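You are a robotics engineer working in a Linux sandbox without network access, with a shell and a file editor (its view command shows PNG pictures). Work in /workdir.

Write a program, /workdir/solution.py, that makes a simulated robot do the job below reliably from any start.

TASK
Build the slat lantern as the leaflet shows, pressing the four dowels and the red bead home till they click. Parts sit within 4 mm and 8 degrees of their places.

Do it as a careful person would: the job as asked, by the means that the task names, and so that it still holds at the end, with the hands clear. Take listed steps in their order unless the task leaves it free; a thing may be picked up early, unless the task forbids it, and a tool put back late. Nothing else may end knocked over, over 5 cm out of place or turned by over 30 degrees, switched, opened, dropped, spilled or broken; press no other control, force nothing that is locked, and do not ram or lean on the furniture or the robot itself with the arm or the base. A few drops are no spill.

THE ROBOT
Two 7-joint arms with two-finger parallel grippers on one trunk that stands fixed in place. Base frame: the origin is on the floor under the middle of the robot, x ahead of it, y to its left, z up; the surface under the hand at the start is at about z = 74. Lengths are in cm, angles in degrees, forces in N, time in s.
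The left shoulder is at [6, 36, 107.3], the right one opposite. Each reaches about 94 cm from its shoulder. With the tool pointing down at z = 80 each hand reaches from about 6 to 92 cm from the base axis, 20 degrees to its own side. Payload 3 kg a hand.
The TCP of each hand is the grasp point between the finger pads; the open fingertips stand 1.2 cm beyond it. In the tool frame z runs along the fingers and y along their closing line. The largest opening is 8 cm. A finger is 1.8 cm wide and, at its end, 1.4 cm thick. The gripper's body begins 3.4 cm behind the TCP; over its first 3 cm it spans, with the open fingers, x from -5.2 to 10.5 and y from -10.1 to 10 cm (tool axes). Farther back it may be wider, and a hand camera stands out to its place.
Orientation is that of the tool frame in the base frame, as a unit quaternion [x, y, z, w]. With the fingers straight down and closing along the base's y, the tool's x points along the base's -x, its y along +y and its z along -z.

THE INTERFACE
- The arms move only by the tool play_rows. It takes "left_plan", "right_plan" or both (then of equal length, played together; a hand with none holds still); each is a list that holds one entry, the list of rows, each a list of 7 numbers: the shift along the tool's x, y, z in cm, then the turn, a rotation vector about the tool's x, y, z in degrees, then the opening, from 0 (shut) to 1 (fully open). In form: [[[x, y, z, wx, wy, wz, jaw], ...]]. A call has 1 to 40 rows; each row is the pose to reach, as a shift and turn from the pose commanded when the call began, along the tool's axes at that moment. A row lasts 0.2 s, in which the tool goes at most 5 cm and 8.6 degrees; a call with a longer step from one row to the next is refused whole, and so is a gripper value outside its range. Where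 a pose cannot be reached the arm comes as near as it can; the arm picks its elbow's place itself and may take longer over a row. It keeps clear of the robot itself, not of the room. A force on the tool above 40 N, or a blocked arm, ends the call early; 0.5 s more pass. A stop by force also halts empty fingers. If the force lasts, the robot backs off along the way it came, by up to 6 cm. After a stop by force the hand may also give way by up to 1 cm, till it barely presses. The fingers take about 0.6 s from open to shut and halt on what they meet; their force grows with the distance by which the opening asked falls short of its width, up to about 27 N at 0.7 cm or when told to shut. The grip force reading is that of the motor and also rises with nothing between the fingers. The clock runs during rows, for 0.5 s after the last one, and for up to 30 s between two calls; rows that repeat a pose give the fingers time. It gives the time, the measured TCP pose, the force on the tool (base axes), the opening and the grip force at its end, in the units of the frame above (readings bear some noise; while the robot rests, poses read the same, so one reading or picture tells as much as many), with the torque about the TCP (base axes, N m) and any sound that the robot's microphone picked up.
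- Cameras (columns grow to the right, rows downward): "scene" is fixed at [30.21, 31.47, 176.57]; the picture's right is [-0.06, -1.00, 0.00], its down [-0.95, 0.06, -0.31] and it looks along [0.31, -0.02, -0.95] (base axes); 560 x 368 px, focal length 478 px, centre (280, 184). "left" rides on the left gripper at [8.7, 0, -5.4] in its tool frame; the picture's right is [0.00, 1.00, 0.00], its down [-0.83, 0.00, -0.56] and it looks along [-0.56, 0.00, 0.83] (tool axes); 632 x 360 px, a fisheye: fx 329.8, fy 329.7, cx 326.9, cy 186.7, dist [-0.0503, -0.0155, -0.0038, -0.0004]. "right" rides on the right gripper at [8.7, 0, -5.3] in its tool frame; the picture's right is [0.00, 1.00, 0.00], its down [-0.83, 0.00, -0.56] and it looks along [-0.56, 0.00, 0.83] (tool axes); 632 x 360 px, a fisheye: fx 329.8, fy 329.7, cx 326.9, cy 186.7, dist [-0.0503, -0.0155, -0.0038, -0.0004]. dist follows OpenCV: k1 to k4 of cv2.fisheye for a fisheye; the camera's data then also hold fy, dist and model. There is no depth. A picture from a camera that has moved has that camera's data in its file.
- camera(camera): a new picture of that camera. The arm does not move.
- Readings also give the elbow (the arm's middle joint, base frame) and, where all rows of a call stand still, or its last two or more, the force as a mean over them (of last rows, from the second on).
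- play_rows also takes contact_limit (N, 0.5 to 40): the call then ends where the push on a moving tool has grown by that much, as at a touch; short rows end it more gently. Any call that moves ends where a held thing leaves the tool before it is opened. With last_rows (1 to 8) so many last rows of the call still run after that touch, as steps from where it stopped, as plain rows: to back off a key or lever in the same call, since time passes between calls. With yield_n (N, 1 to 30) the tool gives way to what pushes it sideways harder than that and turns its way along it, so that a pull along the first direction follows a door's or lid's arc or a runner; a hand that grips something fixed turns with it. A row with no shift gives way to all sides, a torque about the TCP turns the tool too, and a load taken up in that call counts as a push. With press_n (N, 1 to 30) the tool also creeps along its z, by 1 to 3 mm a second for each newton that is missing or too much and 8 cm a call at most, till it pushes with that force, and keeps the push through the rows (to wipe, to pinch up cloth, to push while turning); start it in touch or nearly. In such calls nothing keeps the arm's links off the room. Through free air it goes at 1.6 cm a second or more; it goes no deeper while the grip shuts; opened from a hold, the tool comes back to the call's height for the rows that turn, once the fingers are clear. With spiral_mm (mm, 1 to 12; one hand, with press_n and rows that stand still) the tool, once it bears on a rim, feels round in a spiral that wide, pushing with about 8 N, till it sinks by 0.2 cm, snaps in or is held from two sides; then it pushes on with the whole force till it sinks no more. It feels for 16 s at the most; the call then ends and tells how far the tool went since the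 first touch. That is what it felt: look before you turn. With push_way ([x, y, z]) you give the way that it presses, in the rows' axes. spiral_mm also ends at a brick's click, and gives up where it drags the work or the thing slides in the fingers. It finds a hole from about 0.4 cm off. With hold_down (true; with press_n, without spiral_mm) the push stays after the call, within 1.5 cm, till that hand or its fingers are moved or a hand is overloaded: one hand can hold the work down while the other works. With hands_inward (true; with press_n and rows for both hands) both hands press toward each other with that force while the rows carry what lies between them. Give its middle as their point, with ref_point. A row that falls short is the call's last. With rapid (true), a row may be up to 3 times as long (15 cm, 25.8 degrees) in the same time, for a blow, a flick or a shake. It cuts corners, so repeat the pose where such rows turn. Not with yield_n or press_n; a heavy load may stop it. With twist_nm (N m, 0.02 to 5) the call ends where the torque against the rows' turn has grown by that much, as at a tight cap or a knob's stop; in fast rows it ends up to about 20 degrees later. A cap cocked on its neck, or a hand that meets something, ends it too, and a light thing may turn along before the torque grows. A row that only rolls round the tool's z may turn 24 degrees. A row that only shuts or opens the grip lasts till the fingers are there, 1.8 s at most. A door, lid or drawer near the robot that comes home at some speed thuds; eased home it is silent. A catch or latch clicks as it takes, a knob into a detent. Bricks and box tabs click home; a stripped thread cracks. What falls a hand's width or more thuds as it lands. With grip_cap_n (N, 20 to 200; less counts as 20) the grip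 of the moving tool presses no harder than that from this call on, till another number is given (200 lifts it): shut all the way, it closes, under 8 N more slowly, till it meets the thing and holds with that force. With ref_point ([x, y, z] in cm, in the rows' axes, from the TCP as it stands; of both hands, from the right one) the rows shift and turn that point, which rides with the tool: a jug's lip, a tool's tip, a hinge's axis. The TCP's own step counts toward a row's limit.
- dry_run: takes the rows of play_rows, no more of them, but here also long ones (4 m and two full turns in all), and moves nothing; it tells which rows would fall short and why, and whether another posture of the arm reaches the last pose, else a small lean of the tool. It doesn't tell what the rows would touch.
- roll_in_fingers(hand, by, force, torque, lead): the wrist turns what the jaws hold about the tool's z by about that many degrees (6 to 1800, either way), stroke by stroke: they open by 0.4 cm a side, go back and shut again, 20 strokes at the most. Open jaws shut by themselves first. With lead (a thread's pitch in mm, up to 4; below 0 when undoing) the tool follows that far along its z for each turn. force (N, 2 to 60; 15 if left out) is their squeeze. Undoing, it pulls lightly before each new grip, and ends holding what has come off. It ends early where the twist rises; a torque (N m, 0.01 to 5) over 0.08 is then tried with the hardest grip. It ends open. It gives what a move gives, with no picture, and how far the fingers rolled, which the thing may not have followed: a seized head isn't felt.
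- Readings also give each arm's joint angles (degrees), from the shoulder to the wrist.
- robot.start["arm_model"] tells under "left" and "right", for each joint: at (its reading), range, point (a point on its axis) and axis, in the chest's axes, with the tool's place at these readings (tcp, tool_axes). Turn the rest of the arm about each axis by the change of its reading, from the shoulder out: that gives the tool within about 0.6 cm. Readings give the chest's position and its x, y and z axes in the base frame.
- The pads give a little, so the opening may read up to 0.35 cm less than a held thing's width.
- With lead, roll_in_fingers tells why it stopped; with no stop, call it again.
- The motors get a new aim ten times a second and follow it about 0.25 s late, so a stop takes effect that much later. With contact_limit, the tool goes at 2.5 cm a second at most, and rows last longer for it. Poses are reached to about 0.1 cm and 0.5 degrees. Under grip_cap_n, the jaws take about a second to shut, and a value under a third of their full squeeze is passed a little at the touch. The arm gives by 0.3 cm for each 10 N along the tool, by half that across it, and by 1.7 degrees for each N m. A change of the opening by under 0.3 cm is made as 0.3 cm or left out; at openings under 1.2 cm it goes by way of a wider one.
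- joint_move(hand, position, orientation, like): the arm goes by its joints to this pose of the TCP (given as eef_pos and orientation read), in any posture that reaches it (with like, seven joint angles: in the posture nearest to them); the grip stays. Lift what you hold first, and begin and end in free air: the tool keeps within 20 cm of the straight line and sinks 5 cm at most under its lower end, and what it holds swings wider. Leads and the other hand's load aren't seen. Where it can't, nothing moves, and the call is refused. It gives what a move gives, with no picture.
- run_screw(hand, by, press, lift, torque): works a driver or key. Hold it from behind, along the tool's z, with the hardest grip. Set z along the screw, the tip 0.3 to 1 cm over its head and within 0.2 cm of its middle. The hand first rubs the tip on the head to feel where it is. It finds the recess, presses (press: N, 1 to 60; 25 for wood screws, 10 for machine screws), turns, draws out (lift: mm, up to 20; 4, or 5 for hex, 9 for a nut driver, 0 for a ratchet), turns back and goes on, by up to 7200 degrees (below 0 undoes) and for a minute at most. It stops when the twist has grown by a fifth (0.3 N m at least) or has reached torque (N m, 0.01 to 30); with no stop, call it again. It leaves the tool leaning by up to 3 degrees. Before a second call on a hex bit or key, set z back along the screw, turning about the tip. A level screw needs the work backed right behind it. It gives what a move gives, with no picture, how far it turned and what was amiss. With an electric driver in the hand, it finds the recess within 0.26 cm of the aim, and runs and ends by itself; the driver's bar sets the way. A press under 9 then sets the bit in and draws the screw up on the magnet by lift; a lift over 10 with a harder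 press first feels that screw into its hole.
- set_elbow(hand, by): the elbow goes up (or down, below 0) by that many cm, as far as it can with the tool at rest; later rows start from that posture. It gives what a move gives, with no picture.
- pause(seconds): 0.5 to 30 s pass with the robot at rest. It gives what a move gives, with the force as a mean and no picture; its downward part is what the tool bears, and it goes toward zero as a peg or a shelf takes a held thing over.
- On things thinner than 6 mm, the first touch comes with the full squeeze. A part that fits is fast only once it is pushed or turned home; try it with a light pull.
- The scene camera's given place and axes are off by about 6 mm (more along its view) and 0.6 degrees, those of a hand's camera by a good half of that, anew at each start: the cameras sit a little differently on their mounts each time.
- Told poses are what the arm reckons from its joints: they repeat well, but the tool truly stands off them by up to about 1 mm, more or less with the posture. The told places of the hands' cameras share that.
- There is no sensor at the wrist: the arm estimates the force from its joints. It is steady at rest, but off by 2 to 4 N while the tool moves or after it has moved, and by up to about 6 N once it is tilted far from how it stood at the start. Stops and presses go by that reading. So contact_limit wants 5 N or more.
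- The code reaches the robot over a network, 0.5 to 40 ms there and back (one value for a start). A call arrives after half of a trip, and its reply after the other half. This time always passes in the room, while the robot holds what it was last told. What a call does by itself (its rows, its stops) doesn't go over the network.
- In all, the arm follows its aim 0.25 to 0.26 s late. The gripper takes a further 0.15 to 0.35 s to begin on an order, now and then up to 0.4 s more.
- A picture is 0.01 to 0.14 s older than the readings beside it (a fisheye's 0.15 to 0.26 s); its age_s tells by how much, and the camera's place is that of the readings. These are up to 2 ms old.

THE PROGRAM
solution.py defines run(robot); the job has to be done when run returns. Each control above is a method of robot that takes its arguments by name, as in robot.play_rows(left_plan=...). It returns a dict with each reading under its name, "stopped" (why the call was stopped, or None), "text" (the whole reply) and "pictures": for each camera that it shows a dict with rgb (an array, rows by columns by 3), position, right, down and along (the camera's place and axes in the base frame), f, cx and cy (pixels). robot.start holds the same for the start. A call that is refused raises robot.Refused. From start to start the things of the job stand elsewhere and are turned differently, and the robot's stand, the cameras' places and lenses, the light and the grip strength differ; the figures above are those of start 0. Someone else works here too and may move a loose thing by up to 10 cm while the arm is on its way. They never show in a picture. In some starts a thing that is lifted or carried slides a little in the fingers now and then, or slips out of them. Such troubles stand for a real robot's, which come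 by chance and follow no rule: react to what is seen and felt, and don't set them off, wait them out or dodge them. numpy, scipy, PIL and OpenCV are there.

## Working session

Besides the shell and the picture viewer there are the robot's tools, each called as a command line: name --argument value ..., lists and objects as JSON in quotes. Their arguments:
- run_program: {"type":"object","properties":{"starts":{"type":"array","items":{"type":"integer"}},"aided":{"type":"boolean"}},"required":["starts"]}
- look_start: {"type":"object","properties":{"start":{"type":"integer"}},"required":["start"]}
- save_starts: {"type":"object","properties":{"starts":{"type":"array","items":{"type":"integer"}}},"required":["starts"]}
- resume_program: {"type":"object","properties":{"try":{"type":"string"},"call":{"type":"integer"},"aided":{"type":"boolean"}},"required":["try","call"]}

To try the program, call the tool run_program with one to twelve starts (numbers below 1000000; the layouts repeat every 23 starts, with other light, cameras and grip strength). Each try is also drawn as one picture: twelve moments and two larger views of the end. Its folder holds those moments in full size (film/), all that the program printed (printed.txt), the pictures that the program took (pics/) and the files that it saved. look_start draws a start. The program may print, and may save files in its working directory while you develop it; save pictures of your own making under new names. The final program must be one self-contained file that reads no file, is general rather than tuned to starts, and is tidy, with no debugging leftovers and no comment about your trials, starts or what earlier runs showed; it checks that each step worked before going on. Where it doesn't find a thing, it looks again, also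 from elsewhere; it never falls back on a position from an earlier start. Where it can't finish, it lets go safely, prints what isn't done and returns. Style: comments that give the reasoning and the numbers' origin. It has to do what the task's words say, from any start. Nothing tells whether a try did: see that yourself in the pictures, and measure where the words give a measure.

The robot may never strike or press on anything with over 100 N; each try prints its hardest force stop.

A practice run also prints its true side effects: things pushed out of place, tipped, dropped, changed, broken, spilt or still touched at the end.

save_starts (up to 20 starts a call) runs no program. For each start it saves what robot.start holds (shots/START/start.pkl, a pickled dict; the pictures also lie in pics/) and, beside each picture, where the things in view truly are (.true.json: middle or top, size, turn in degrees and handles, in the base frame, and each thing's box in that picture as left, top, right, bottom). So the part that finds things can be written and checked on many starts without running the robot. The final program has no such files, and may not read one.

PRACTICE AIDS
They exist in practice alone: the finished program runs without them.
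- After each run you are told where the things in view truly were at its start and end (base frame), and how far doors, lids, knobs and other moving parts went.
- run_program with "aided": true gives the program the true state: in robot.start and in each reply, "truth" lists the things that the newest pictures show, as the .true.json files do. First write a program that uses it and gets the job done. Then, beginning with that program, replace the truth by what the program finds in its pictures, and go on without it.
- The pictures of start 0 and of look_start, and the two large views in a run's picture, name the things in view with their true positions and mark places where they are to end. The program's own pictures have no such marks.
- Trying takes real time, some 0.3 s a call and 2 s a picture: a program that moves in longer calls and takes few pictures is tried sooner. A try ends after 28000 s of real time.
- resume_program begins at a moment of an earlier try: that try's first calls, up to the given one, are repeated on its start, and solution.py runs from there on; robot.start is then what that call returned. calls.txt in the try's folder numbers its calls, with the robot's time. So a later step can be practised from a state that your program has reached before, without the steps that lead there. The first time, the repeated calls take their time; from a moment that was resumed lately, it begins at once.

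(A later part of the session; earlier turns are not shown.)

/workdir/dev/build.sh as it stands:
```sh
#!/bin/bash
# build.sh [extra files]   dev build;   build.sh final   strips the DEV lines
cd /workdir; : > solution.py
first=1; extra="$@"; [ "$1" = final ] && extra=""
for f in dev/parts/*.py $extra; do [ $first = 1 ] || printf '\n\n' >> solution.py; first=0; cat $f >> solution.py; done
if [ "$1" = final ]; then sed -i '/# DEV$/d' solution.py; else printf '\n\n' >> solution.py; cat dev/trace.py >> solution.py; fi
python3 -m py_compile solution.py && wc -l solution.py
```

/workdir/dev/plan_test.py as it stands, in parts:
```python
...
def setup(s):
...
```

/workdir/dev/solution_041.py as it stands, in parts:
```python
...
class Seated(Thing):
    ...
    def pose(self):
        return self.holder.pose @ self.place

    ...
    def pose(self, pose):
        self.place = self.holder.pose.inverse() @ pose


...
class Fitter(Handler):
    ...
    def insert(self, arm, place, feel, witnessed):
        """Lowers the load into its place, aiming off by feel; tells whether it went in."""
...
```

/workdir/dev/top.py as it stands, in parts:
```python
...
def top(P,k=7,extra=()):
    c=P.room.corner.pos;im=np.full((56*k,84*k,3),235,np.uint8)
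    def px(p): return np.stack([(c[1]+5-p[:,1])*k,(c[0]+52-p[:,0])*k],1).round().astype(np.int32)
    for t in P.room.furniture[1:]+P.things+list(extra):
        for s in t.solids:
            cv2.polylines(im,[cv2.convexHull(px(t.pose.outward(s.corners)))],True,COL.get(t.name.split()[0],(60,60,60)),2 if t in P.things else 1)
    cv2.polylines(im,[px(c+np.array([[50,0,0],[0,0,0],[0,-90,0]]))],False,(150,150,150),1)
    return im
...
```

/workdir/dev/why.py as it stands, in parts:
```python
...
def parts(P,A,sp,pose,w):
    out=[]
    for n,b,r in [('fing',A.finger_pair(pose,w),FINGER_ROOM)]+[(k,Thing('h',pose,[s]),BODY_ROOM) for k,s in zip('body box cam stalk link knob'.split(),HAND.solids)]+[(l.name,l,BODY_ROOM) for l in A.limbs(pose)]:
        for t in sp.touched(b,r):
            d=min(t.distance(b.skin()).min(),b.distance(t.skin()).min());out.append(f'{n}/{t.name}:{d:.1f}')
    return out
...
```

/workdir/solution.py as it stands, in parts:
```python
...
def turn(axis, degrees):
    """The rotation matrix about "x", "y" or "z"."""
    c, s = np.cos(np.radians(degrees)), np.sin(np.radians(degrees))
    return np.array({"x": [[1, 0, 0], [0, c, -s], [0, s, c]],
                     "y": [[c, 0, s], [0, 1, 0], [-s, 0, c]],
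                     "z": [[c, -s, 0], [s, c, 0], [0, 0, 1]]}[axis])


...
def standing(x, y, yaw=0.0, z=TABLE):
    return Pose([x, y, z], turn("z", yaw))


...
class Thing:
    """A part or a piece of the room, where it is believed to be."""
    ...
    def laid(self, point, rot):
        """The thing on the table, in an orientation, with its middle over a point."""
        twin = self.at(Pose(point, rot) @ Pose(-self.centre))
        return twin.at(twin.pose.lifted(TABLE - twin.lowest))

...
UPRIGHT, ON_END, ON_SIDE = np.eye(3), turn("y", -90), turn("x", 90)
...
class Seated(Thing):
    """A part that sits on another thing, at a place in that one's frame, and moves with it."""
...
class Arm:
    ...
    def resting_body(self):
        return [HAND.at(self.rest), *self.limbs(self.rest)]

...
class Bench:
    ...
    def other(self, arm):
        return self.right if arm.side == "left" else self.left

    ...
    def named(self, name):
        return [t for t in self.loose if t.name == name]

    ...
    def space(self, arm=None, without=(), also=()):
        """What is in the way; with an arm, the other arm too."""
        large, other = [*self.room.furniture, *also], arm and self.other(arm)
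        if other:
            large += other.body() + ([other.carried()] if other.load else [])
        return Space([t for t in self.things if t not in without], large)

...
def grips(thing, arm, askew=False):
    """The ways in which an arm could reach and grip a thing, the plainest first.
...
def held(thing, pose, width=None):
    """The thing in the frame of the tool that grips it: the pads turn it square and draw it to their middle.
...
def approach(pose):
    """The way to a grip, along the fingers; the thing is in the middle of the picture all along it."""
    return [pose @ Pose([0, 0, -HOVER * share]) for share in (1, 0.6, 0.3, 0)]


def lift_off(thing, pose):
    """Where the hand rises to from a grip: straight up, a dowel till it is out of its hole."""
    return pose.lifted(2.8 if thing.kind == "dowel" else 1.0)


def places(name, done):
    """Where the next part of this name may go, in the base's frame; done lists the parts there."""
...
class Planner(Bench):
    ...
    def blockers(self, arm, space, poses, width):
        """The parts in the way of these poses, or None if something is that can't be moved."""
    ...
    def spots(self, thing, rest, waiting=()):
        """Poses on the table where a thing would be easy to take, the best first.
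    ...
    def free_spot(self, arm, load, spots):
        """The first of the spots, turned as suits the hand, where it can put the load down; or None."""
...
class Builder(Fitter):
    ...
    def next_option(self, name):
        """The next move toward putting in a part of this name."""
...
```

```bash
cd /workdir && cat runs/041_start175/printed.txt; ls runs/041_start175 runs/041_start175/pics | head -60; cat dev/why.py dev/top.py dev/stuck.py dev/fallen.py
```

```text
the left hand was stopped on its way (stopped in row 19 (left hand): the held thing left the tool; the commanded pose is now the measured one)
the shade has slipped out of the fingers
there is no way to get at the shade
there is no way to get at the shade
there is no way to get at the shade
there is no way to get at the shade
there is no way to get at the shade
there is no way to get at the shade
there is no way to get at the shade
there is no way to get at the shade
Not done: shade, dowel, red slat, orange slat, yellow slat, green slat, blue slat, roof, bead
runs/041_start175:
calls.txt
film
film.png
pics
printed.txt
solution.py

runs/041_start175/pics:
000_left.json
000_left.png
000_right.json
000_right.png
000_scene.json
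000_scene.png
003_left.json
003_left.png
006_left.json
006_left.png
008_left.json
008_left.png
011_left.json
011_left.png
013_left.json
013_left.png
016_left.json
016_left.png
018_left.json
018_left.png
022_right.json
022_right.png
025_right.json
025_right.png
027_right.json
027_right.png
030_right.json
030_right.png
038_left.json
038_left.png
045_left.json
045_left.png
051_left.json
051_left.png
056_left.json
056_left.png
061_left.json
061_left.png
064_left.json
064_left.png
069_left.json
069_left.png
073_left.json
073_left.png
081_left.json
081_left.png
085_left.json
085_left.png
088_left.json
088_left.png
090_left.json
import sys; sys.path.insert(0,'/workdir/dev')
from plan_test import *
def parts(P,A,sp,pose,w):
    out=[]
    for n,b,r in [('fing',A.finger_pair(pose,w),FINGER_ROOM)]+[(k,Thing('h',pose,[s]),BODY_ROOM) for k,s in zip('body box cam stalk link knob'.split(),HAND.solids)]+[(l.name,l,BODY_ROOM) for l in A.limbs(pose)]:
        for t in sp.touched(b,r):
            d=min(t.distance(b.skin()).min(),b.distance(t.skin()).min());out.append(f'{n}/{t.name}:{d:.1f}')
    return out
def hard(s,name,xy):
    P=setup(s);t=min(P.named(name),key=lambda t:norm(t.pose.pos[:2]-xy));P.loose=[x for x in P.loose if x is t or x.kind!='slat'];return P,t
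def explain(P,arm,goal,then=()):
    sp=P.space(arm)
    print('ROUTE',arm.side,'from',arm.pose.pos,to_vector(arm.pose.rot@DOWN),'to',goal.pos,to_vector(goal.rot@DOWN),'joints',arm.joints.round(),'spare %.1f %.1f roll %.0f %.0f steep %.0f'%(arm.spare(arm.pose),arm.spare(goal),arm.roll(arm.pose),arm.roll(goal),angle_between(goal.rot[:,2],-UP)))
    for nm,p in(('start',arm.pose),('goal',goal)):
        print(' ',nm,[t.name for t in in_way(arm,sp,p,load=arm.load,room=.1,limbs=False)],[t.name for t in in_way(arm,sp,p,load=arm.load,room=.35,limbs=False)],parts(P,arm,sp,p,arm.width))
    W=[];we=Postures.with_elbow
    def w2(*a): W.append(a);return we(*a)
    Postures.with_elbow=w2;r=P.route(arm,goal,then);Postures.with_elbow=we;print('  elbow tries',len(W),'ok' if r else 'NONE')
    for a in W[:1]+W[-1:]:
        poses=[arm.pose,*a[1],*then];j=arm.joints;k=0
        for u,v in zip(poses,poses[1:]):
            for p in arm.line(u,v,2.5):
                j=arm.linkage.follow(j,p);T=[(l.name,t.name) for l in arm.limbs(arm.linkage.chain(j)[0],j) for t in sp.touched(l,BODY_ROOM)]
                if (T or arm.linkage.leeway(j)<3 or abs(j[2])>TWIST_MOST) and k<1: print('   bad',p.pos,j.round(),T);k+=1
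        print('   end',j.round(),T,arm.linkage.leeway(j))
    return r
import sys; sys.path.insert(0,'/workdir/dev')
from plan_test import *
COL=dict(red=(220,40,40),orange=(255,140,0),yellow=(230,210,0),green=(0,160,60),blue=(40,80,220))
def top(P,k=7,extra=()):
    c=P.room.corner.pos;im=np.full((56*k,84*k,3),235,np.uint8)
    def px(p): return np.stack([(c[1]+5-p[:,1])*k,(c[0]+52-p[:,0])*k],1).round().astype(np.int32)
    for t in P.room.furniture[1:]+P.things+list(extra):
        for s in t.solids:
            cv2.polylines(im,[cv2.convexHull(px(t.pose.outward(s.corners)))],True,COL.get(t.name.split()[0],(60,60,60)),2 if t in P.things else 1)
    cv2.polylines(im,[px(c+np.array([[50,0,0],[0,0,0],[0,-90,0]]))],False,(150,150,150),1)
    return im
if __name__=='__main__':
    ims=[]
    for s in map(int,sys.argv[1:]):
        im=top(setup(s));cv2.putText(im,str(s),(45,30),0,1,(0,0,0),2);ims.append(im)
    sheet(ims,3,rot=False)
import sys,re; sys.path.insert(0,'/workdir/dev')
from why import *
def stuck(run,call):
    """Builder as it stood when a pick (or nothing) had just been done at a call; gives (P, arm, goal, then)"""
    L=open(f'/workdir/runs/{run}/trace.txt').read().splitlines()
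    k=max(int(l[1:l.index(']')]) for l in L if '=====' in l and int(l[1:l.index(']')])<=call)
    picked=any('lifted' in l and k<int(l[1:l.index(']')])<=call for l in L)
    P=builder(run,k);o=P.next_option(P.open_steps()[0]);A=o.arm
    for a in (P.left,P.right): a.joints,a.pose,a.width=reading(run,call,a.side)
    print(run,o.action,o.thing.name,A.side,o.grip.pitch,o.grip.offset,picked)
    if not picked: return P,A,A.drawn_in(approach(o.grip.pose)[0]),[o.grip.pose]
    t=o.thing;(P.loose if t in P.loose else P.seated).remove(t);A.load=held(t,o.grip.pose,A.width);A.source=t
    if o.action=='shift':
        e=o.goal@A.load.pose.inverse();return P,A,lift_off(t,e).lifted(slide_of(t.name)),[e]
    en,rel=entry(t.name);return P,A,P.over(A,o.goal,aim_height(t.name)),[P.over(A,o.goal,rel)]
CASES=[('024_start70',398),('024_start72',451),('024_start74',661),('024_start76',745),('024_start71',719),('024_start70',334)]
if __name__=='__main__':
    for c in CASES:
        P,A,g,th=stuck(*c);t0=time.time()
        def mv(p,**k): print('  getclear',p.pos-A.pose.pos);walk(A,[p])
        A.move=mv;w=P.route(A,g,th) or P.way_out(A,g,th)
        print('  ',f'{time.time()-t0:.0f}s',A.pose.pos,w and [('LEAP',s.pose.pos,s.joints.round()) if isinstance(s,Leap) else s.pos for s in w])
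import sys,re,time; sys.path.insert(0,'/workdir/dev')
import lib
from lib import *
def cases(runs):
    """(run, drop call, end call, name, where) for each injected or real drop"""
    out=[]
    for run in runs:
        L=open(f'/workdir/runs/{run}/trace.txt').read().splitlines();last=None;src=None
        for l in L:
            c=int(l[1:l.index(']')])
            m=re.search(r'===== .* : \w+ (.*) (left|right) \[(.*?)\]',l)
            if m: src=(m.group(1),np.array(m.group(3).split(),float));last=c
            m=re.search(r'\] missing (.*?) (\(|None)',l)
            if m and src and m.group(1)==src[0] and last is not None: out.append((run,last,c,*src));last=None
    return out
def load(case):
    run,a,c,name,pos=case;b=builder(run,a);t=min([t for t in b.things if t.name==name],key=lambda t:norm(t.pose.pos-pos))
    (b.loose if t in b.loose else b.seated).remove(t)
    cp=callpics(run);ks=[k for k in cp if a<k<=c][-10:];st,cams=laststate(run,a)
    V=[mkview(ld(cp[k]),cams,reading(run,k,ld(cp[k])['side'])[2]) for k in ks]
    for arm in (b.left,b.right): arm.joints,arm.pose,arm.width=reading(run,c,arm.side)
    return b,V,name
RUNS=[os.path.basename(r) for r in sorted(glob.glob('/workdir/runs/023_*'))]
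if __name__=='__main__':
    C=cases(RUNS if not sys.argv[1:] or not sys.argv[1].startswith('0') or len(sys.argv[1])<3 else [os.path.basename(r) for r in sorted(glob.glob('/workdir/runs/'+sys.argv.pop(1)+'*'))]);ims=[]
    for i,c in enumerate(C):
        if sys.argv[1:] and str(i) not in sys.argv[1:]: continue
        b,V,name=load(c);t0=time.time();S=[]
        lib.trace=lambda *a:S.append(a)
        f=find_anyhow(name,V,b.room,b.things)
        print(i,c[0],c[2],name,f'{time.time()-t0:.0f}s',f and (f.middle.round(1),round(f.pose.tilt),bool(f.rests)),[(float(s),*m.round(1).tolist(),t) for s,m,t,r in S[-1][2]][:4],[(a[1].round(1).tolist(),round(float(a[2]),2)) for a in S[:-1]],flush=True)
        if f:
            for v in best_views(f,V,b.things,2): ims.append(crop(v,draw(v,[f],1,others=b.things),f.middle,1,110))
    if ims: sheet(ims,6)
```

```bash
cd /workdir && cat dev/parts/10_head.py dev/parts/20_shapes.py
```

```text
"""Builds the slat lantern of the leaflet.

The order is the leaflet's: tea light, shade, four dowels, five crosswise pairs of slats (red,
orange, yellow, green, blue), roof, bead. The left hand builds; the right hand fetches what lies
beyond the left one's reach and lends its camera for a second view.

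Every part has a model of its shape. The models are fitted to the edges in the hands' pictures,
which gives the places of the parts on the table, in the fingers and on the lantern, and also the
small errors of the cameras' mounts. The same models, with those of the arms and the room, tell
which grips and ways are free.

Lengths are in cm, angles in degrees, forces in N; places are in the robot's base frame.
"""
import copy
import itertools
import re
from collections import Counter, namedtuple
from functools import cached_property, lru_cache

import cv2
import numpy as np
from scipy import ndimage
from scipy.spatial.transform import Rotation

# ---------------------------------------------------------------------------------------------
# Measures. The table's height is given; the parts were measured in calibrated close-ups.
# ---------------------------------------------------------------------------------------------
TABLE = 74.0
BASE_SIDE, BASE_HIGH = 12.8, 2.4
RING_RADIUS, RING_HIGH = 2.5, 0.55
HOLE = 4.3  # the holes of base, slats and roof lie this far from the middle, along each side
SLAT_LONG, SLAT_WIDE, SLAT_HIGH = 11.2, 1.8, 1.5
DOWEL_RADIUS, DOWEL_LONG = 0.4, 10.2
DOWEL_SUNK = 1.45  # how deep a dowel that is home stands in the base
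RACK_LONG, RACK_WIDE, RACK_HIGH = 15.2, 2.9, 2.35
RACK_PITCH, RACK_FLOOR = 4.0, 0.4
LIGHT_RADIUS, LIGHT_HIGH, FLAME_RADIUS, FLAME_TOP = 1.88, 1.8, 0.35, 3.5
SHADE_RADIUS, SHADE_HIGH = 2.9, 6.6
ROOF_SIDE, ROOF_HIGH = 11.2, 0.4
KNOB_RADIUS, KNOB_TOP, PIN_RADIUS, PIN_TOP = 1.2, 2.6, 0.25, 3.6
BEAD_RADIUS, BEAD_HIGH = 1.0, 2.1
LAYERS = ("red", "orange", "yellow", "green", "blue")

UP = np.array([0.0, 0.0, 1.0])
DOWN = np.diag([-1.0, 1.0, -1.0])  # the tool with its fingers down, its camera toward the robot


class Trouble(Exception):
    """A step that has not worked."""


def turn(axis, degrees):
    """The rotation matrix about "x", "y" or "z"."""
    c, s = np.cos(np.radians(degrees)), np.sin(np.radians(degrees))
    return np.array({"x": [[1, 0, 0], [0, c, -s], [0, s, c]],
                     "y": [[c, 0, s], [0, 1, 0], [-s, 0, c]],
                     "z": [[c, -s, 0], [s, c, 0], [0, 0, 1]]}[axis])


def from_vector(degrees):
    return cv2.Rodrigues(np.radians(np.asarray(degrees, float)))[0]


def to_vector(rot):
    return Rotation.from_matrix(rot).as_rotvec(degrees=True)


def norm(v):
    return np.sqrt(np.einsum("...i,...i", v, v))


def cross(a, b):
    return a[..., [1, 2, 0]] * b[..., [2, 0, 1]] - a[..., [2, 0, 1]] * b[..., [1, 2, 0]]


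def unit(v):
    return v / (norm(v)[..., None] + 1e-12)


def wrap(degrees, period=360.0):
    return (degrees + period / 2) % period - period / 2


def heading(v):
    return np.degrees(np.arctan2(v[1], v[0]))


def angle_between(a, b):
    return np.degrees(np.arccos(np.clip(np.dot(unit(a), unit(b)), -1, 1)))


class Pose:
    """A place and an orientation. a @ b is the pose b, given in the frame of a."""

    def __init__(self, pos=(0, 0, 0), rot=np.eye(3)):
        self.pos, self.rot = np.array(pos, float), np.array(rot, float)

    def __matmul__(self, other):
        return Pose(self.pos + self.rot @ other.pos, self.rot @ other.rot)

    def inverse(self):
        return Pose(-self.rot.T @ self.pos, self.rot.T)

    def outward(self, points):
        return np.asarray(points, float) @ self.rot.T + self.pos

    def inward(self, points):
        return (np.asarray(points, float) - self.pos) @ self.rot

    def shifted(self, by):
        return Pose(self.pos + by, self.rot)

    def lifted(self, by):
        return self.shifted(UP * by)

    def close_to(self, other, within=0.4):
        """Whether the poses agree to within so many cm, and to 5 degrees for each cm."""
        return norm(self.pos - other.pos) < within and norm(to_vector(self.rot.T @ other.rot)) < 5 * within

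    @property
    def yaw(self):
        return heading(self.rot[:, 0])

    @property
    def tilt(self):
        return angle_between(self.rot[:, 2], UP)


def standing(x, y, yaw=0.0, z=TABLE):
    return Pose([x, y, z], turn("z", yaw))


def tool(pos, yaw=0.0, pitch=0.0):
    """A pose of the tool. A pitch about its closing line lowers the camera and tilts its view up."""
    return Pose(pos, turn("z", yaw) @ turn("y", -pitch) @ DOWN)


def frame(pos, z, x):
    """The pose with this z axis whose x axis lies toward x."""
    z = unit(z)
    x = unit(x - z * np.dot(x, z))
    return Pose(pos, np.array([x, cross(z, x), z]).T)


def swing(a, b):
    """The shortest turn, as a rotation vector, that takes the direction a to the direction b."""
    return unit(cross(a, b)) * angle_between(a, b)
# ---------------------------------------------------------------------------------------------
# Shapes: every thing is a few convex solids
# ---------------------------------------------------------------------------------------------
def box_corners(low, high):
    return np.array(list(itertools.product(*zip(low, high))), float)


class Box:
    """A block between two corners. With a colour, its outline is looked for in pictures."""

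    def __init__(self, low, high, colour=None):
        self.low, self.high = np.array(low, float), np.array(high, float)
        self.colour = colour
        self.corners = box_corners(low, high)

    def distance(self, points):
        over = np.maximum(self.low - points, points - self.high)
        return norm(np.maximum(over, 0)) + np.minimum(over.max(-1), 0)

    def crossing(self, eye, ways):
        """The stretch, as shares of each way from the eye, that lies within the solid."""
        ways = np.where(np.abs(ways) < 1e-9, 1e-9, ways)
        a, b = (self.low - eye) / ways, (self.high - eye) / ways
        return np.minimum(a, b).max(-1), np.maximum(a, b).min(-1)

    def ticks(self):
        """Marks along each axis, 0.5 cm apart, or wider on a large solid."""
        step = max(0.5, norm(self.high - self.low) / 22)
        return [np.linspace(a, b, int(np.ceil((b - a) / step)) + 1)
                for a, b in zip(self.low, self.high)]

    @cached_property
    def skin(self):
        points = np.stack(np.meshgrid(*self.ticks()), -1).reshape(-1, 3)
        return points[self.distance(points) > -1e-6]


class Round(Box):
    """A convex body turned about z, from (height, radius) pairs; for distances, a cylinder."""

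    def __init__(self, profile, colour=None):
        heights, radii = np.array(profile, float).T
        self.colour, self.radius = colour, radii.max()
        self.low = np.array([-self.radius, -self.radius, heights.min()])
        self.high = np.array([self.radius, self.radius, heights.max()])
        self.corners = np.vstack([circle(r, 48) + UP * z for z, r in profile])

    def distance(self, points):
        over = np.stack([norm(points[..., :2]) - self.radius,
                         np.maximum(self.low[2] - points[..., 2], points[..., 2] - self.high[2])], -1)
        return norm(np.maximum(over, 0)) + np.minimum(over.max(-1), 0)

    def crossing(self, eye, ways):
        enter, leave = Box.crossing(self, eye, ways)
        a, b = (ways[:, :2] ** 2).sum(1) + 1e-12, ways[:, :2] @ eye[:2]
        square = b * b - a * (eye[:2] @ eye[:2] - self.radius ** 2)
        root = np.sqrt(np.maximum(square, 0))
        return np.maximum(enter, (-b - root) / a), np.minimum(leave, (-b + root) / a)

    @cached_property
    def skin(self):
        across, _, heights = self.ticks()
        return np.vstack([circle(self.radius, 3 * len(across)) + UP * z for z in heights])


def circle(radius, count):
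    a = np.arange(count) * 2 * np.pi / count
    return np.stack([radius * np.cos(a), radius * np.sin(a), 0 * a], 1)


def block(long, wide, high, colour=None, eased=0.0):
    """A block on its foot. Level edges that are eased draw its outline in."""
    box = Box([-long / 2, -wide / 2, 0], [long / 2, wide / 2, high], colour)
    if eased:
        box.corners = np.vstack([box_corners(box.low + d, box.high - d) for d in ([eased, eased, 0], UP * eased)])
    return box


def post(radius, low, high, colour=None):
    return Round([(low, radius), (high, radius)], colour)


# The solids of each kind of thing, about the middle of its foot. Dowel and bead have eased ends.
BEAD_FOOT = [(0, 0.62), (0.03, 0.79), (0.09, 0.89), (0.2, 0.96), (0.4, BEAD_RADIUS)]
SOLIDS = {
    "base": [block(BASE_SIDE, BASE_SIDE, BASE_HIGH, "brown", eased=0.11),
             post(RING_RADIUS, BASE_HIGH, BASE_HIGH + RING_HIGH)],
    "tea light": [post(LIGHT_RADIUS, 0, LIGHT_HIGH, "white"),
                  post(LIGHT_RADIUS, LIGHT_HIGH - 0.01, LIGHT_HIGH, "white"),
                  post(FLAME_RADIUS, LIGHT_HIGH, FLAME_TOP)],
    "shade": [post(SHADE_RADIUS, 0, SHADE_HIGH, "tint")],
    "rack": [block(RACK_LONG, RACK_WIDE, RACK_HIGH, "wood")],
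    "dowel": [Round([(0, 0.3), (0.1, DOWEL_RADIUS), (DOWEL_LONG - 0.1, DOWEL_RADIUS),
                     (DOWEL_LONG, 0.3)], "wood")],
    "roof": [block(ROOF_SIDE, ROOF_SIDE, ROOF_HIGH, "wood"),
             post(KNOB_RADIUS, ROOF_HIGH, KNOB_TOP), post(PIN_RADIUS, KNOB_TOP, PIN_TOP)],
    "bead": [Round(BEAD_FOOT + [(1.65, BEAD_RADIUS), (1.87, 0.93), (2.03, 0.72), (BEAD_HIGH, 0.45)], "red")],
    "hole": [post(0.41, -0.19, -0.18, "black")],  # in the base, under its chamfer
    **{colour + " slat": [block(SLAT_LONG, SLAT_WIDE, SLAT_HIGH, colour)] for colour in LAYERS},
}


class Thing:
    """A part or a piece of the room, where it is believed to be."""

    def __init__(self, name, pose, solids=None):
        self.name, self.pose = name, pose
        self.solids = SOLIDS[name] if solids is None else solids
        self.low = np.min([s.low for s in self.solids], 0)
        self.high = np.max([s.high for s in self.solids], 0)
        self.bounds = np.vstack([box_corners(s.low, s.high) for s in self.solids])
        self.centre, self.kind = (self.low + self.high) / 2, name.split()[-1]

    @property
    def is_round(self):
        return isinstance(self.solids[0], Round)

    @property
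    def rests(self):
        """Whether it rests squarely on the table, whichever side is up."""
        return np.abs(self.pose.rot[2]).max() > 0.9999 and abs(self.lowest - TABLE) < 0.05

    @property
    def stands(self):
        return self.rests and self.pose.tilt < 1

    @property
    def lowest(self):
        return self.pose.outward(self.bounds)[:, 2].min()

    def at(self, pose):
        twin = copy.copy(self)
        twin.pose = pose
        return twin

    @property
    def middle(self):
        return self.pose.outward(self.centre)

    def turned(self, rot):
        """The thing, turned in its own axes about its middle."""
        return self.at(self.pose @ Pose(self.centre, rot) @ Pose(-self.centre))

    def laid(self, point, rot):
        """The thing on the table, in an orientation, with its middle over a point."""
        twin = self.at(Pose(point, rot) @ Pose(-self.centre))
        return twin.at(twin.pose.lifted(TABLE - twin.lowest))

    def corners(self):
        return self.pose.outward(np.vstack([s.corners for s in self.solids]))

    def skin(self):
        """Points on the surface."""
        return self.pose.outward(np.vstack([s.skin for s in self.solids]))

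    def distance(self, points):
        own = self.pose.inward(points)
        return np.min([s.distance(own) for s in self.solids], 0)

    def hides(self, eye, points, depth=0.25):
        """Which points lie at least depth behind the thing's surface, seen from the eye."""
        eye, hidden = self.pose.inward(eye), np.zeros(len(points), bool)
        ways = self.pose.inward(points) - eye
        for solid in self.solids:
            enter, leave = solid.crossing(eye, ways)
            hidden |= (np.minimum(leave, 1) - np.maximum(enter, 0)) * norm(ways) > depth
        return hidden


# How a thing can rest: as it should, and the ways in which it may have fallen.
UPRIGHT, ON_END, ON_SIDE = np.eye(3), turn("y", -90), turn("x", 90)
OVER = turn("x", 180)
TIPPED = turn("x", 22)  # let go like this, bead and tea light fall onto their feet; they topple from 37 on
REVERSIBLE = ("slat", "dowel", "bead", "shade")  # these are the same either way up


def turns_of(thing):
    """The turns about its axis that leave a thing looking the same."""
    step = 15 if thing.is_round else 90 if thing.kind in ("roof", "base") else 180
    return [Pose(rot=turn("z", yaw)) for yaw in range(0, 360, step)]


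class Seated(Thing):
    """A part that sits on another thing, at a place in that one's frame, and moves with it."""

    def __init__(self, name, holder, place):
        self.holder, self.home = holder, True  # a push fit is not home till it has clicked
        super().__init__(name, holder.pose @ place)

    @property
    def pose(self):
        return self.holder.pose @ self.place

    @pose.setter
    def pose(self, pose):
        self.place = self.holder.pose.inverse() @ pose


# The hand in the tool frame, from the given measures and from its outline as the other hand's
# camera sees it: body, the small box on its back, camera, camera's stalk, wrist, wrist's knob.
TIP = 1.2  # the fingertips stand this far beyond the TCP
HAND = Thing("hand", Pose(), [
    Box([-2.1, -10.15, -12.5], [2.1, 10.1, -3.4]), Box([-5.3, -1.8, -8.2], [-2, 1.8, -4.4]),
    Box([7.2, -1.7, -8.4], [11.1, 1.7, -4.9]), Box([2, -0.7, -10], [7.5, 0.7, -7]),
    post(4.5, -29, -9.5), Box([-3, 0, -15.5], [3, 9.2, -11])])


@lru_cache(maxsize=256)
def fingers(width, fat=0.0):
    """Both fingers at an opening: the pad's end, the slanting part and the thick root."""
    solids = []
    for half, inner, outer, back, front in ((0.9, 0.0, 1.4, -1.0, TIP), (1.0, 0.5, 2.1, -1.8, -0.9),
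                                            (1.1, 0.7, 2.7, -3.5, -1.6)):
        for side in (1, -1):
            ys = sorted((side * (width / 2 + inner - fat), side * (width / 2 + outer + fat)))
            solids.append(Box([-half - fat, ys[0], back], [half + fat, ys[1], front + fat]))
    return Thing("fingers", Pose(), solids)


LEAFLET_WIDE, LEAFLET_HIGH, LEAFLET_LEAN = 42.6, 30.3, 27.0  # an A3 board on a folded stand
TABLE_DEEP = 50.0
OWN_WIDE = 74.1  # farther than this from the table's left edge lies another kit, which is left alone
WALL_GAP = 3.15  # between the table's left edge and the wall


def leaflet(foot):
    half = LEAFLET_WIDE / 2
    return Thing("leaflet", foot @ Pose(rot=turn("y", LEAFLET_LEAN)),
                 [Box([0, -half, 0], [2, half, LEAFLET_HIGH])])


class Room:
    """All that is not a part, from the table's near left corner and the middle of the leaflet's foot."""

    def __init__(self, corner, foot):
        def piece(name, origin, low, high):
            return Thing(name, origin, [Box(low, high)])

        self.corner, self.foot, self.leaflet = corner, foot, leaflet(foot)
        half = LEAFLET_WIDE / 2
        self.table = piece("table", corner, [-0.5, -200, -10], [100, 0.5, 0])
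        self.furniture = [
            self.table, self.leaflet, leaflet(corner @ Pose([31.2, -102.5, 0])),
            piece("stand", foot, [1, -half, 0], [19, half, 2]),
            piece("stand", foot, [6, -half, 0], [19, half, 11]),
            piece("stand", foot, [12, -half, 0], [19, half, 22]),
            piece("wall", corner, [-120, WALL_GAP, -80], [100, 50, 150]),
            piece("wall", corner, [TABLE_DEEP + 1, -200, -80], [100, 50, 150]),
            piece("door frame", corner, [-2.2, WALL_GAP - 1.8, -80], [3.5, WALL_GAP, 150]),
            piece("door handle", corner, [-22, WALL_GAP - 7, 25.5], [-7, WALL_GAP, 30]),
            piece("other kit", corner, [4, -79, 0], [15.5, -OWN_WIDE, 3.3]),
            piece("other kit", corner, [18.5, -79, 0], [28.7, -OWN_WIDE, 5]),
            piece("other kit", corner, [2.5, -92, 0], [31, -82, 5]),
            piece("other kit", corner, [2.5, -140, 0], [31, -92, 10])]

    def on_table(self, points, inset=0.0):
        """Which points lie over the part of the table that belongs to this job."""
        own, behind = self.corner.inward(points), self.foot.inward(points)
        return ((own[..., 0] > inset) & (own[..., 0] < TABLE_DEEP - inset)
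                & (own[..., 1] < -inset) & (own[..., 1] > inset - OWN_WIDE)
                & ((behind[..., 0] < -inset) | (np.abs(behind[..., 1]) > LEAFLET_WIDE / 2 + inset)))


class Space:
    """What a hand has to keep clear of: loose things as points, large ones as solids."""

    def __init__(self, loose, large):
        self.things = [*loose, *large]
        self.skins = [t.skin() for t in loose]
        self.axes = np.array([t.pose.rot for t in self.things])
        shifts = np.array([t.pose.pos @ t.pose.rot for t in self.things])
        self.low, self.high = shifts + [t.low for t in self.things], shifts + [t.high for t in self.things]

    def touched(self, body, margin):
        """The things that a body comes nearer to than margin."""
        spread = body.pose.outward(body.bounds) @ self.axes
        near = ((spread.min(1) < self.high + margin) & (spread.max(1) > self.low - margin)).all(1)
        found = set()
        for i in np.flatnonzero(near):
            solid, points = (body, self.skins[i]) if i < len(self.skins) else (self.things[i], body.skin())
            own = solid.pose.inward(points)
            points = points[((own > solid.low - margin) & (own < solid.high + margin)).all(1)]
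            if len(points) and solid.distance(points).min() < margin:
                found.add(self.things[i])
        return found
```

```bash
cd /workdir && dev/build.sh && cat dev/lib.py | head -90 && cat > /tmp/s175.py <<'E'
import sys; sys.path.insert(0,'/workdir/dev')
from why import *
from top import top
P=setup(14)
for t in P.things: print(t.name,t.pose.pos.round(1),round(t.pose.yaw))
print(P.room.corner.pos,P.room.foot.pos)
cv2.imwrite('/workdir/v/a.png',top(P,10)[...,::-1])
E
python3 /tmp/s175.py; cp dev/solution_041.py /tmp/keep.py
```

```text
2806 solution.py
import glob,sys
sys.path.insert(0,'/workdir/dev')
for _f in sorted(glob.glob('/workdir/dev/parts/*.py')): exec(compile(open(_f).read(),_f,'exec'))
from data import truth,offset,SURV,pics
from PIL import Image
np.set_printoptions(precision=3,suppress=True,linewidth=200)
NOM=Pose([8.66,0,-5.29],np.array([[0,1,0],[-0.8272,0,-0.5619],[-0.5619,0,0.8272]]).T)
def mkview(c,cams,width=8):
    v=View(c,cams[c['side']]); tool=v.told@NOM.inverse()
    v.hands=[fingers(width,0.2).at(tool)]; v.file=c['file']; return v
def truethings(s):
    out=[]
    for t in truth(s):
        n=t['name'].replace('lantern ','').replace('battery ','').replace('cut bottle ','')
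        out.append(Thing(n,standing(t['centre'][0],t['centre'][1],t['yaw'],t['foot_top_z'][0])))
    return out
def draw(view,things,k=2,edges=(),others=()):
    im=cv2.resize(view.rgb.astype(np.uint8),None,fx=k,fy=k,interpolation=cv2.INTER_CUBIC)
    for t in things:
        for s in t.solids:
            p,n=outline(s,t.pose,view,3);P=t.pose.outward(p);P=P[view.shows(P,[o for o in others if o is not t])]
            for u in view.project(P): cv2.circle(im,tuple(((u+.5)*k-.5).round().astype(int)),0 if k<2 else 1,(0,255,255),-1)
    for e in edges:
        if e.view is view:
            for u in e.pixels: cv2.circle(im,tuple(((u+.5)*k-.5).round().astype(int)),1,(255,0,255),-1)
    return im
def crop(view,im,P,k,r=100):
    u=((view.project(P)+.5)*k).astype(int);im=np.pad(im,((r,r),(r,r),(0,0)));u=np.clip(u,0,[im.shape[1]-2*r,im.shape[0]-2*r]);return im[u[1]:u[1]+2*r,u[0]:u[0]+2*r]
def sheet(ims,cols,path='/workdir/v/a.png',rot=True):
    ims=[i[::-1,::-1] if rot else i for i in ims];h=max(i.shape[0] for i in ims);w=max(i.shape[1] for i in ims)
    W=np.zeros((h*((len(ims)+cols-1)//cols),w*cols,3),np.uint8)
    for k,i in enumerate(ims): W[k//cols*h:k//cols*h+i.shape[0],k%cols*w:k%cols*w+i.shape[1]]=i
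    Image.fromarray(W).save(path)
import pickle
def calibrated(s):
    m,T=pickle.load(open(f'/workdir/dev/cal/cal{s}.pkl','rb'))
    cams={'left':Camera(),'right':Camera()}
    for k in cams: cams[k].mount=m[k]
    return cams,[mkview(c,cams) for c in pics(f'007_start{s}')],[Thing(n,Pose(p,r)) for n,p,r in T]
def rect(v,pose,hx,hy,res):
    X,Y=np.meshgrid(np.arange(-hx,hx,1/res),np.arange(-hy,hy,1/res))
    return sample(v.rgb,v.project(pose.outward(np.stack([X,Y,0*X],-1)))).astype(np.uint8).copy()
def side(v,p,hx,z0,z1,res,grid=1,yaw=None):
    """vertical plane through p facing the camera, with a cm grid"""
    d=np.array(p,float)-v.pose.pos;a=heading(d)-90 if yaw is None else yaw;u=turn('z',a)[:,0]
    X,Z=np.meshgrid(np.arange(-hx,hx,1/res),np.arange(z1,z0,-1/res))
    im=sample(v.rgb,v.project(np.array(p,float)+X[...,None]*u+Z[...,None]*UP)).astype(np.uint8).copy()
    for x in np.arange(-int(hx),hx,grid): im[::4,int(round((x+hx)*res))%im.shape[1]]=(0,255,255)
    for z in np.arange(0,z1,grid): im[int(round((z1-z)*res))%im.shape[0],::4]=(0,255,255)
    return im
def vray(v,uv):
    d=(np.array(uv,float)-v.centre)/v.focal;td=norm(d);th=td
    for _ in range(20): th=td/np.polyval([*v.lens[::-1],1],th*th)
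    return v.pose.rot@np.r_[np.sin(th)*d/td,np.cos(th)]
def vtri(obs):
    A=np.zeros((3,3));b=np.zeros(3)
    for v,uv in obs:
        d=vray(v,uv);M=np.eye(3)-np.outer(d,d);A+=M;b+=M@v.pose.pos
    return np.linalg.solve(A,b)
def vonz(v,uv,z):
    d=vray(v,uv);return v.pose.pos+d*(z-v.pose.pos[2])/d[2]
import json,os
def ld(f):
    c=json.load(open(f[:-4]+'.json'));c['rgb']=np.array(Image.open(f).convert('RGB'));c['file']=f;c['side']='left' if 'left' in os.path.basename(f) else 'right';return c
def state(path):
    st=pickle.load(open(path,'rb'));cams={'left':Camera(),'right':Camera()}
    for k,m in zip(cams,st['mounts']): cams[k].mount,cams[k].grey=m[0],m[1]
    return st,cams
def runpics(run,side='*'): return sorted(glob.glob(f'/workdir/runs/{run}/pics/*_{side}.png'))
def callpics(run):
    """call number -> picture file"""
    cs=[int(l.split()[0]) for l in open(f'/workdir/runs/{run}/calls.txt') if ' camera' in l]
    fs=sorted([f for f in glob.glob(f'/workdir/runs/{run}/pics/*.png') if not os.path.basename(f).startswith('000')],key=lambda f:int(os.path.basename(f).split('_')[0]))
    return dict(zip(cs[len(cs)-len(fs):],fs))
def laststate(run,call):
    fs=[f for f in sorted(glob.glob(f'/workdir/runs/{run}/state*.pkl')) if int(f[-8:-4])<=call]
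    return state(fs[-1])
def callview(run,call,width=8):
    st,cams=laststate(run,call);return mkview(ld(callpics(run)[call]),cams,width)
def statethings(st):
    L=[Thing(n,Pose(p,r)) for n,p,r in st['loose']]
    return L,[Seated(n,[t for t in L if t.name==h][0],Pose(p,r)) for n,h,p,r in st['seated']]
import re as _re
class _R: pass
def reading(run,call,side):
    """last joints, pose, width of an arm up to a call"""
    txt=open(f'/workdir/runs/{run}/replies.txt').read();best=None
    for m in _re.finditer(r'^\[(\d+)\] (.*?)(?=^\[\d+\] |\Z)',txt,_re.S|_re.M):
        if int(m.group(1))<=call and f'{side}_joint angles' in m.group(2): best=m.group(2)
    g=lambda k:np.array(eval(_re.search(side+'_'+k+r': (.*)',best).group(1)),float)
base [73.1 14.3 74. ] -89
tea light [60.8 18.  74. ] -23
shade [72.6  1.1 74. ] -127
red slat [60.5 43.  74. ] 3
red slat [73.9 44.8 74. ] -130
orange slat [59.6 28.5 74. ] 4
orange slat [75.1 32.6 74. ] 12
yellow slat [62.5 47.7 74. ] -10
yellow slat [76.  37.5 74. ] 0
green slat [59.9 36.4 74. ] 4
green slat [83.6 45.7 74. ] -78
blue slat [61.5 32.5 74. ] 0
blue slat [75.7 25.2 74. ] -3
roof [ 63.7 -13.5  74. ] 89
rack [79.5 -6.5 74. ] 90
bead [61.  11.2 74. ] 0
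dowel [ 79.5 -12.5  74.4] 90
dowel [79.5 -8.5 74.4] 90
dowel [79.5 -4.5 74.4] 90
dowel [79.5 -0.5 74.4] 90
[51.95 51.75 74.  ] [84.  17.3 74. ]
```

View /workdir/runs/041_start175/film.png

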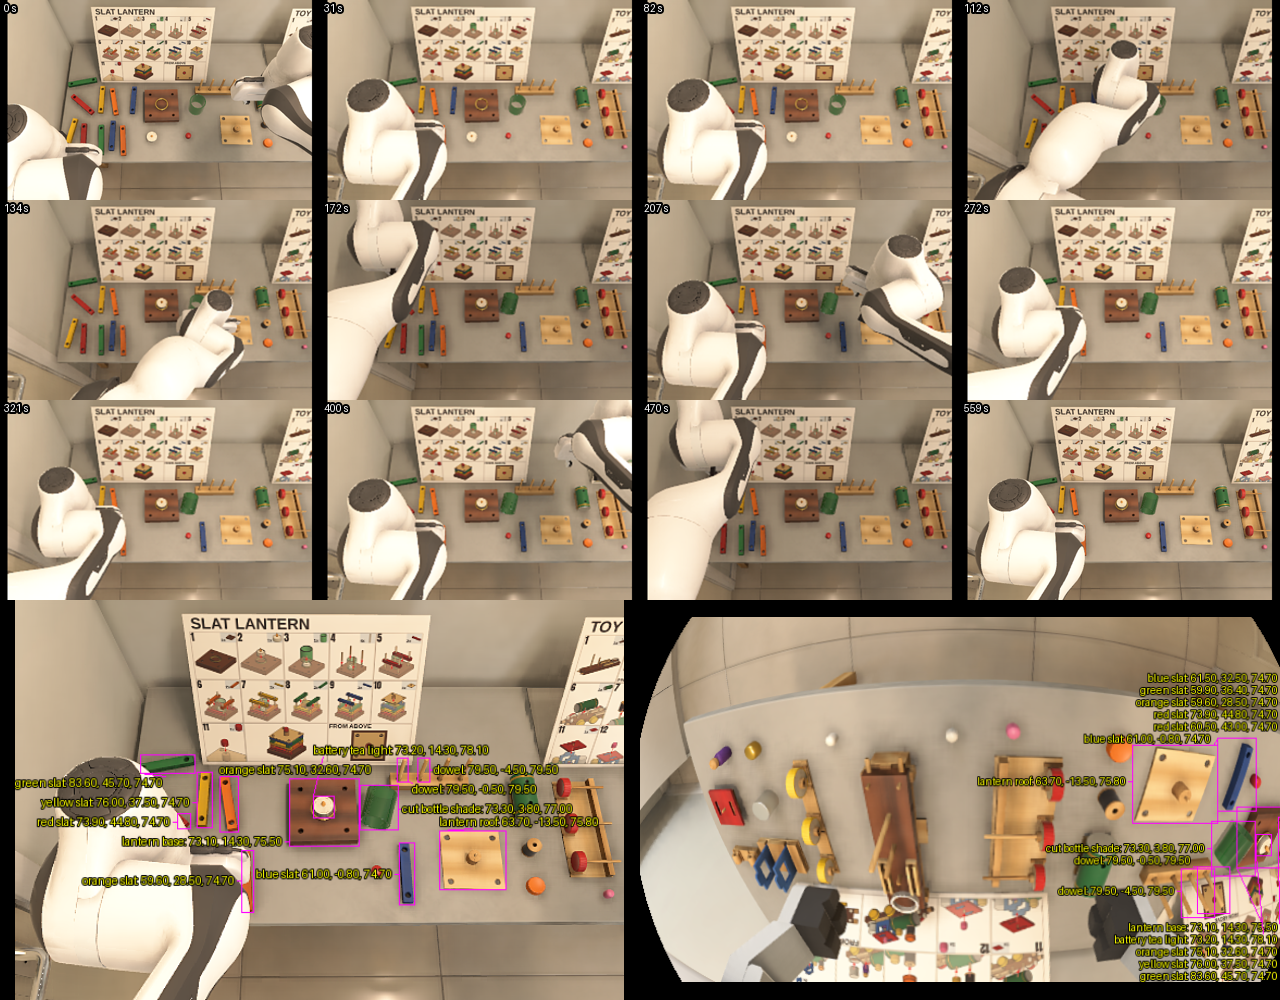

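```bash
cd /workdir && cp dev/solution_041.py solution.py && cat > dev/lying_shade.py <<'E'
import sys; sys.path.insert(0,'/workdir/dev')
from why import *
from top import top
from collections import Counter
def state175(x=73.3,y=3.8,yaw=-16):
    P=setup(14)
    P.loose=[t for t in P.loose if t.kind not in('light','shade')]
    P.seated.append(Seated('tea light',P.base,places('tea light',[])[0]))
    b=min(P.named('blue slat'),key=lambda t:-t.pose.pos[0]);b.pose=standing(61,-.8,0)
    s=Thing('shade',standing(0,0)).laid([x,y,0],turn('z',yaw+90)@ON_SIDE);P.loose.append(s)
    return P,s
if __name__=='__main__':
    P,s=state175();print(s.middle,s.pose.rot[:,2])
    cv2.imwrite('/workdir/v/a.png',top(P,10)[...,::-1])
    for A in (P.left,P.right):
        sp=P.space(also=P.other(A).resting_body());G=grips(s,A);c=Counter();n=0
        for g in G:
            poses=approach(g.pose)[::-1]+[lift_off(s,g.pose)]
            B=P.blockers(A,sp,poses,g.opening)
            c.update({x.split(':')[0] for p in poses for x in parts(P,A,sp,p,g.opening)})
            if B is not None:
                n+=1;L=held(s,g.pose);print(A.side,g.pitch,g.offset,round(g.opening,1),[b.name for b in B],P.free_spot(A,L,P.spots(s,UPRIGHT)) is not None) if n<25 else 0
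        print(A.side,len(G),n,c.most_common(10))
    t0=time.time()
    try: print(P.next_option('shade'))
    except Trouble as e: print(e,time.time()-t0)
E
python3 dev/lying_shade.py
```

```text
[73.3  3.8 76.9] [ 0.961 -0.276  0.   ]
left 12 2 6.6 [] False
left 20 2 6.6 ['shade'] False
left 12 2 6.3 [] False
left 28 2 6.6 ['shade'] False
left 20 2 6.3 ['shade'] False
left -12 2 6.6 [] False
left 28 2 6.3 ['shade'] False
left -20 2 6.6 ['shade', 'dowel'] False
left -12 2 6.3 [] False
left -28 2 6.6 ['shade'] False
left -20 2 6.3 ['shade', 'dowel'] False
left -28 2 6.3 ['shade'] False
left 258 12 [('fing/base', 226), ('body/tea light', 78), ('body/shade', 72), ('cam/dowel', 51), ('box/dowel', 15), ('cam/table', 15), ('box/shade', 15), ('cam/base', 3)]
right 12 2 6.6 [] False
right 20 2 6.6 ['shade'] False
right 12 2 6.3 [] False
right -12 2 6.6 [] False
right 28 2 6.6 ['shade'] False
right 20 2 6.3 ['shade'] False
right -20 2 6.6 ['shade', 'dowel'] False
right -12 2 6.3 [] False
right 28 2 6.3 ['shade'] False
right -28 2 6.6 ['shade'] False
right -20 2 6.3 ['shade', 'dowel'] False
right -28 2 6.3 ['shade'] False
right 222 12 [('fing/base', 190), ('body/tea light', 78), ('body/shade', 72), ('cam/dowel', 45), ('cam/table', 15), ('box/shade', 15), ('box/dowel', 3), ('cam/base', 3)]
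there is no way to get at the shade 17.60717487335205
```

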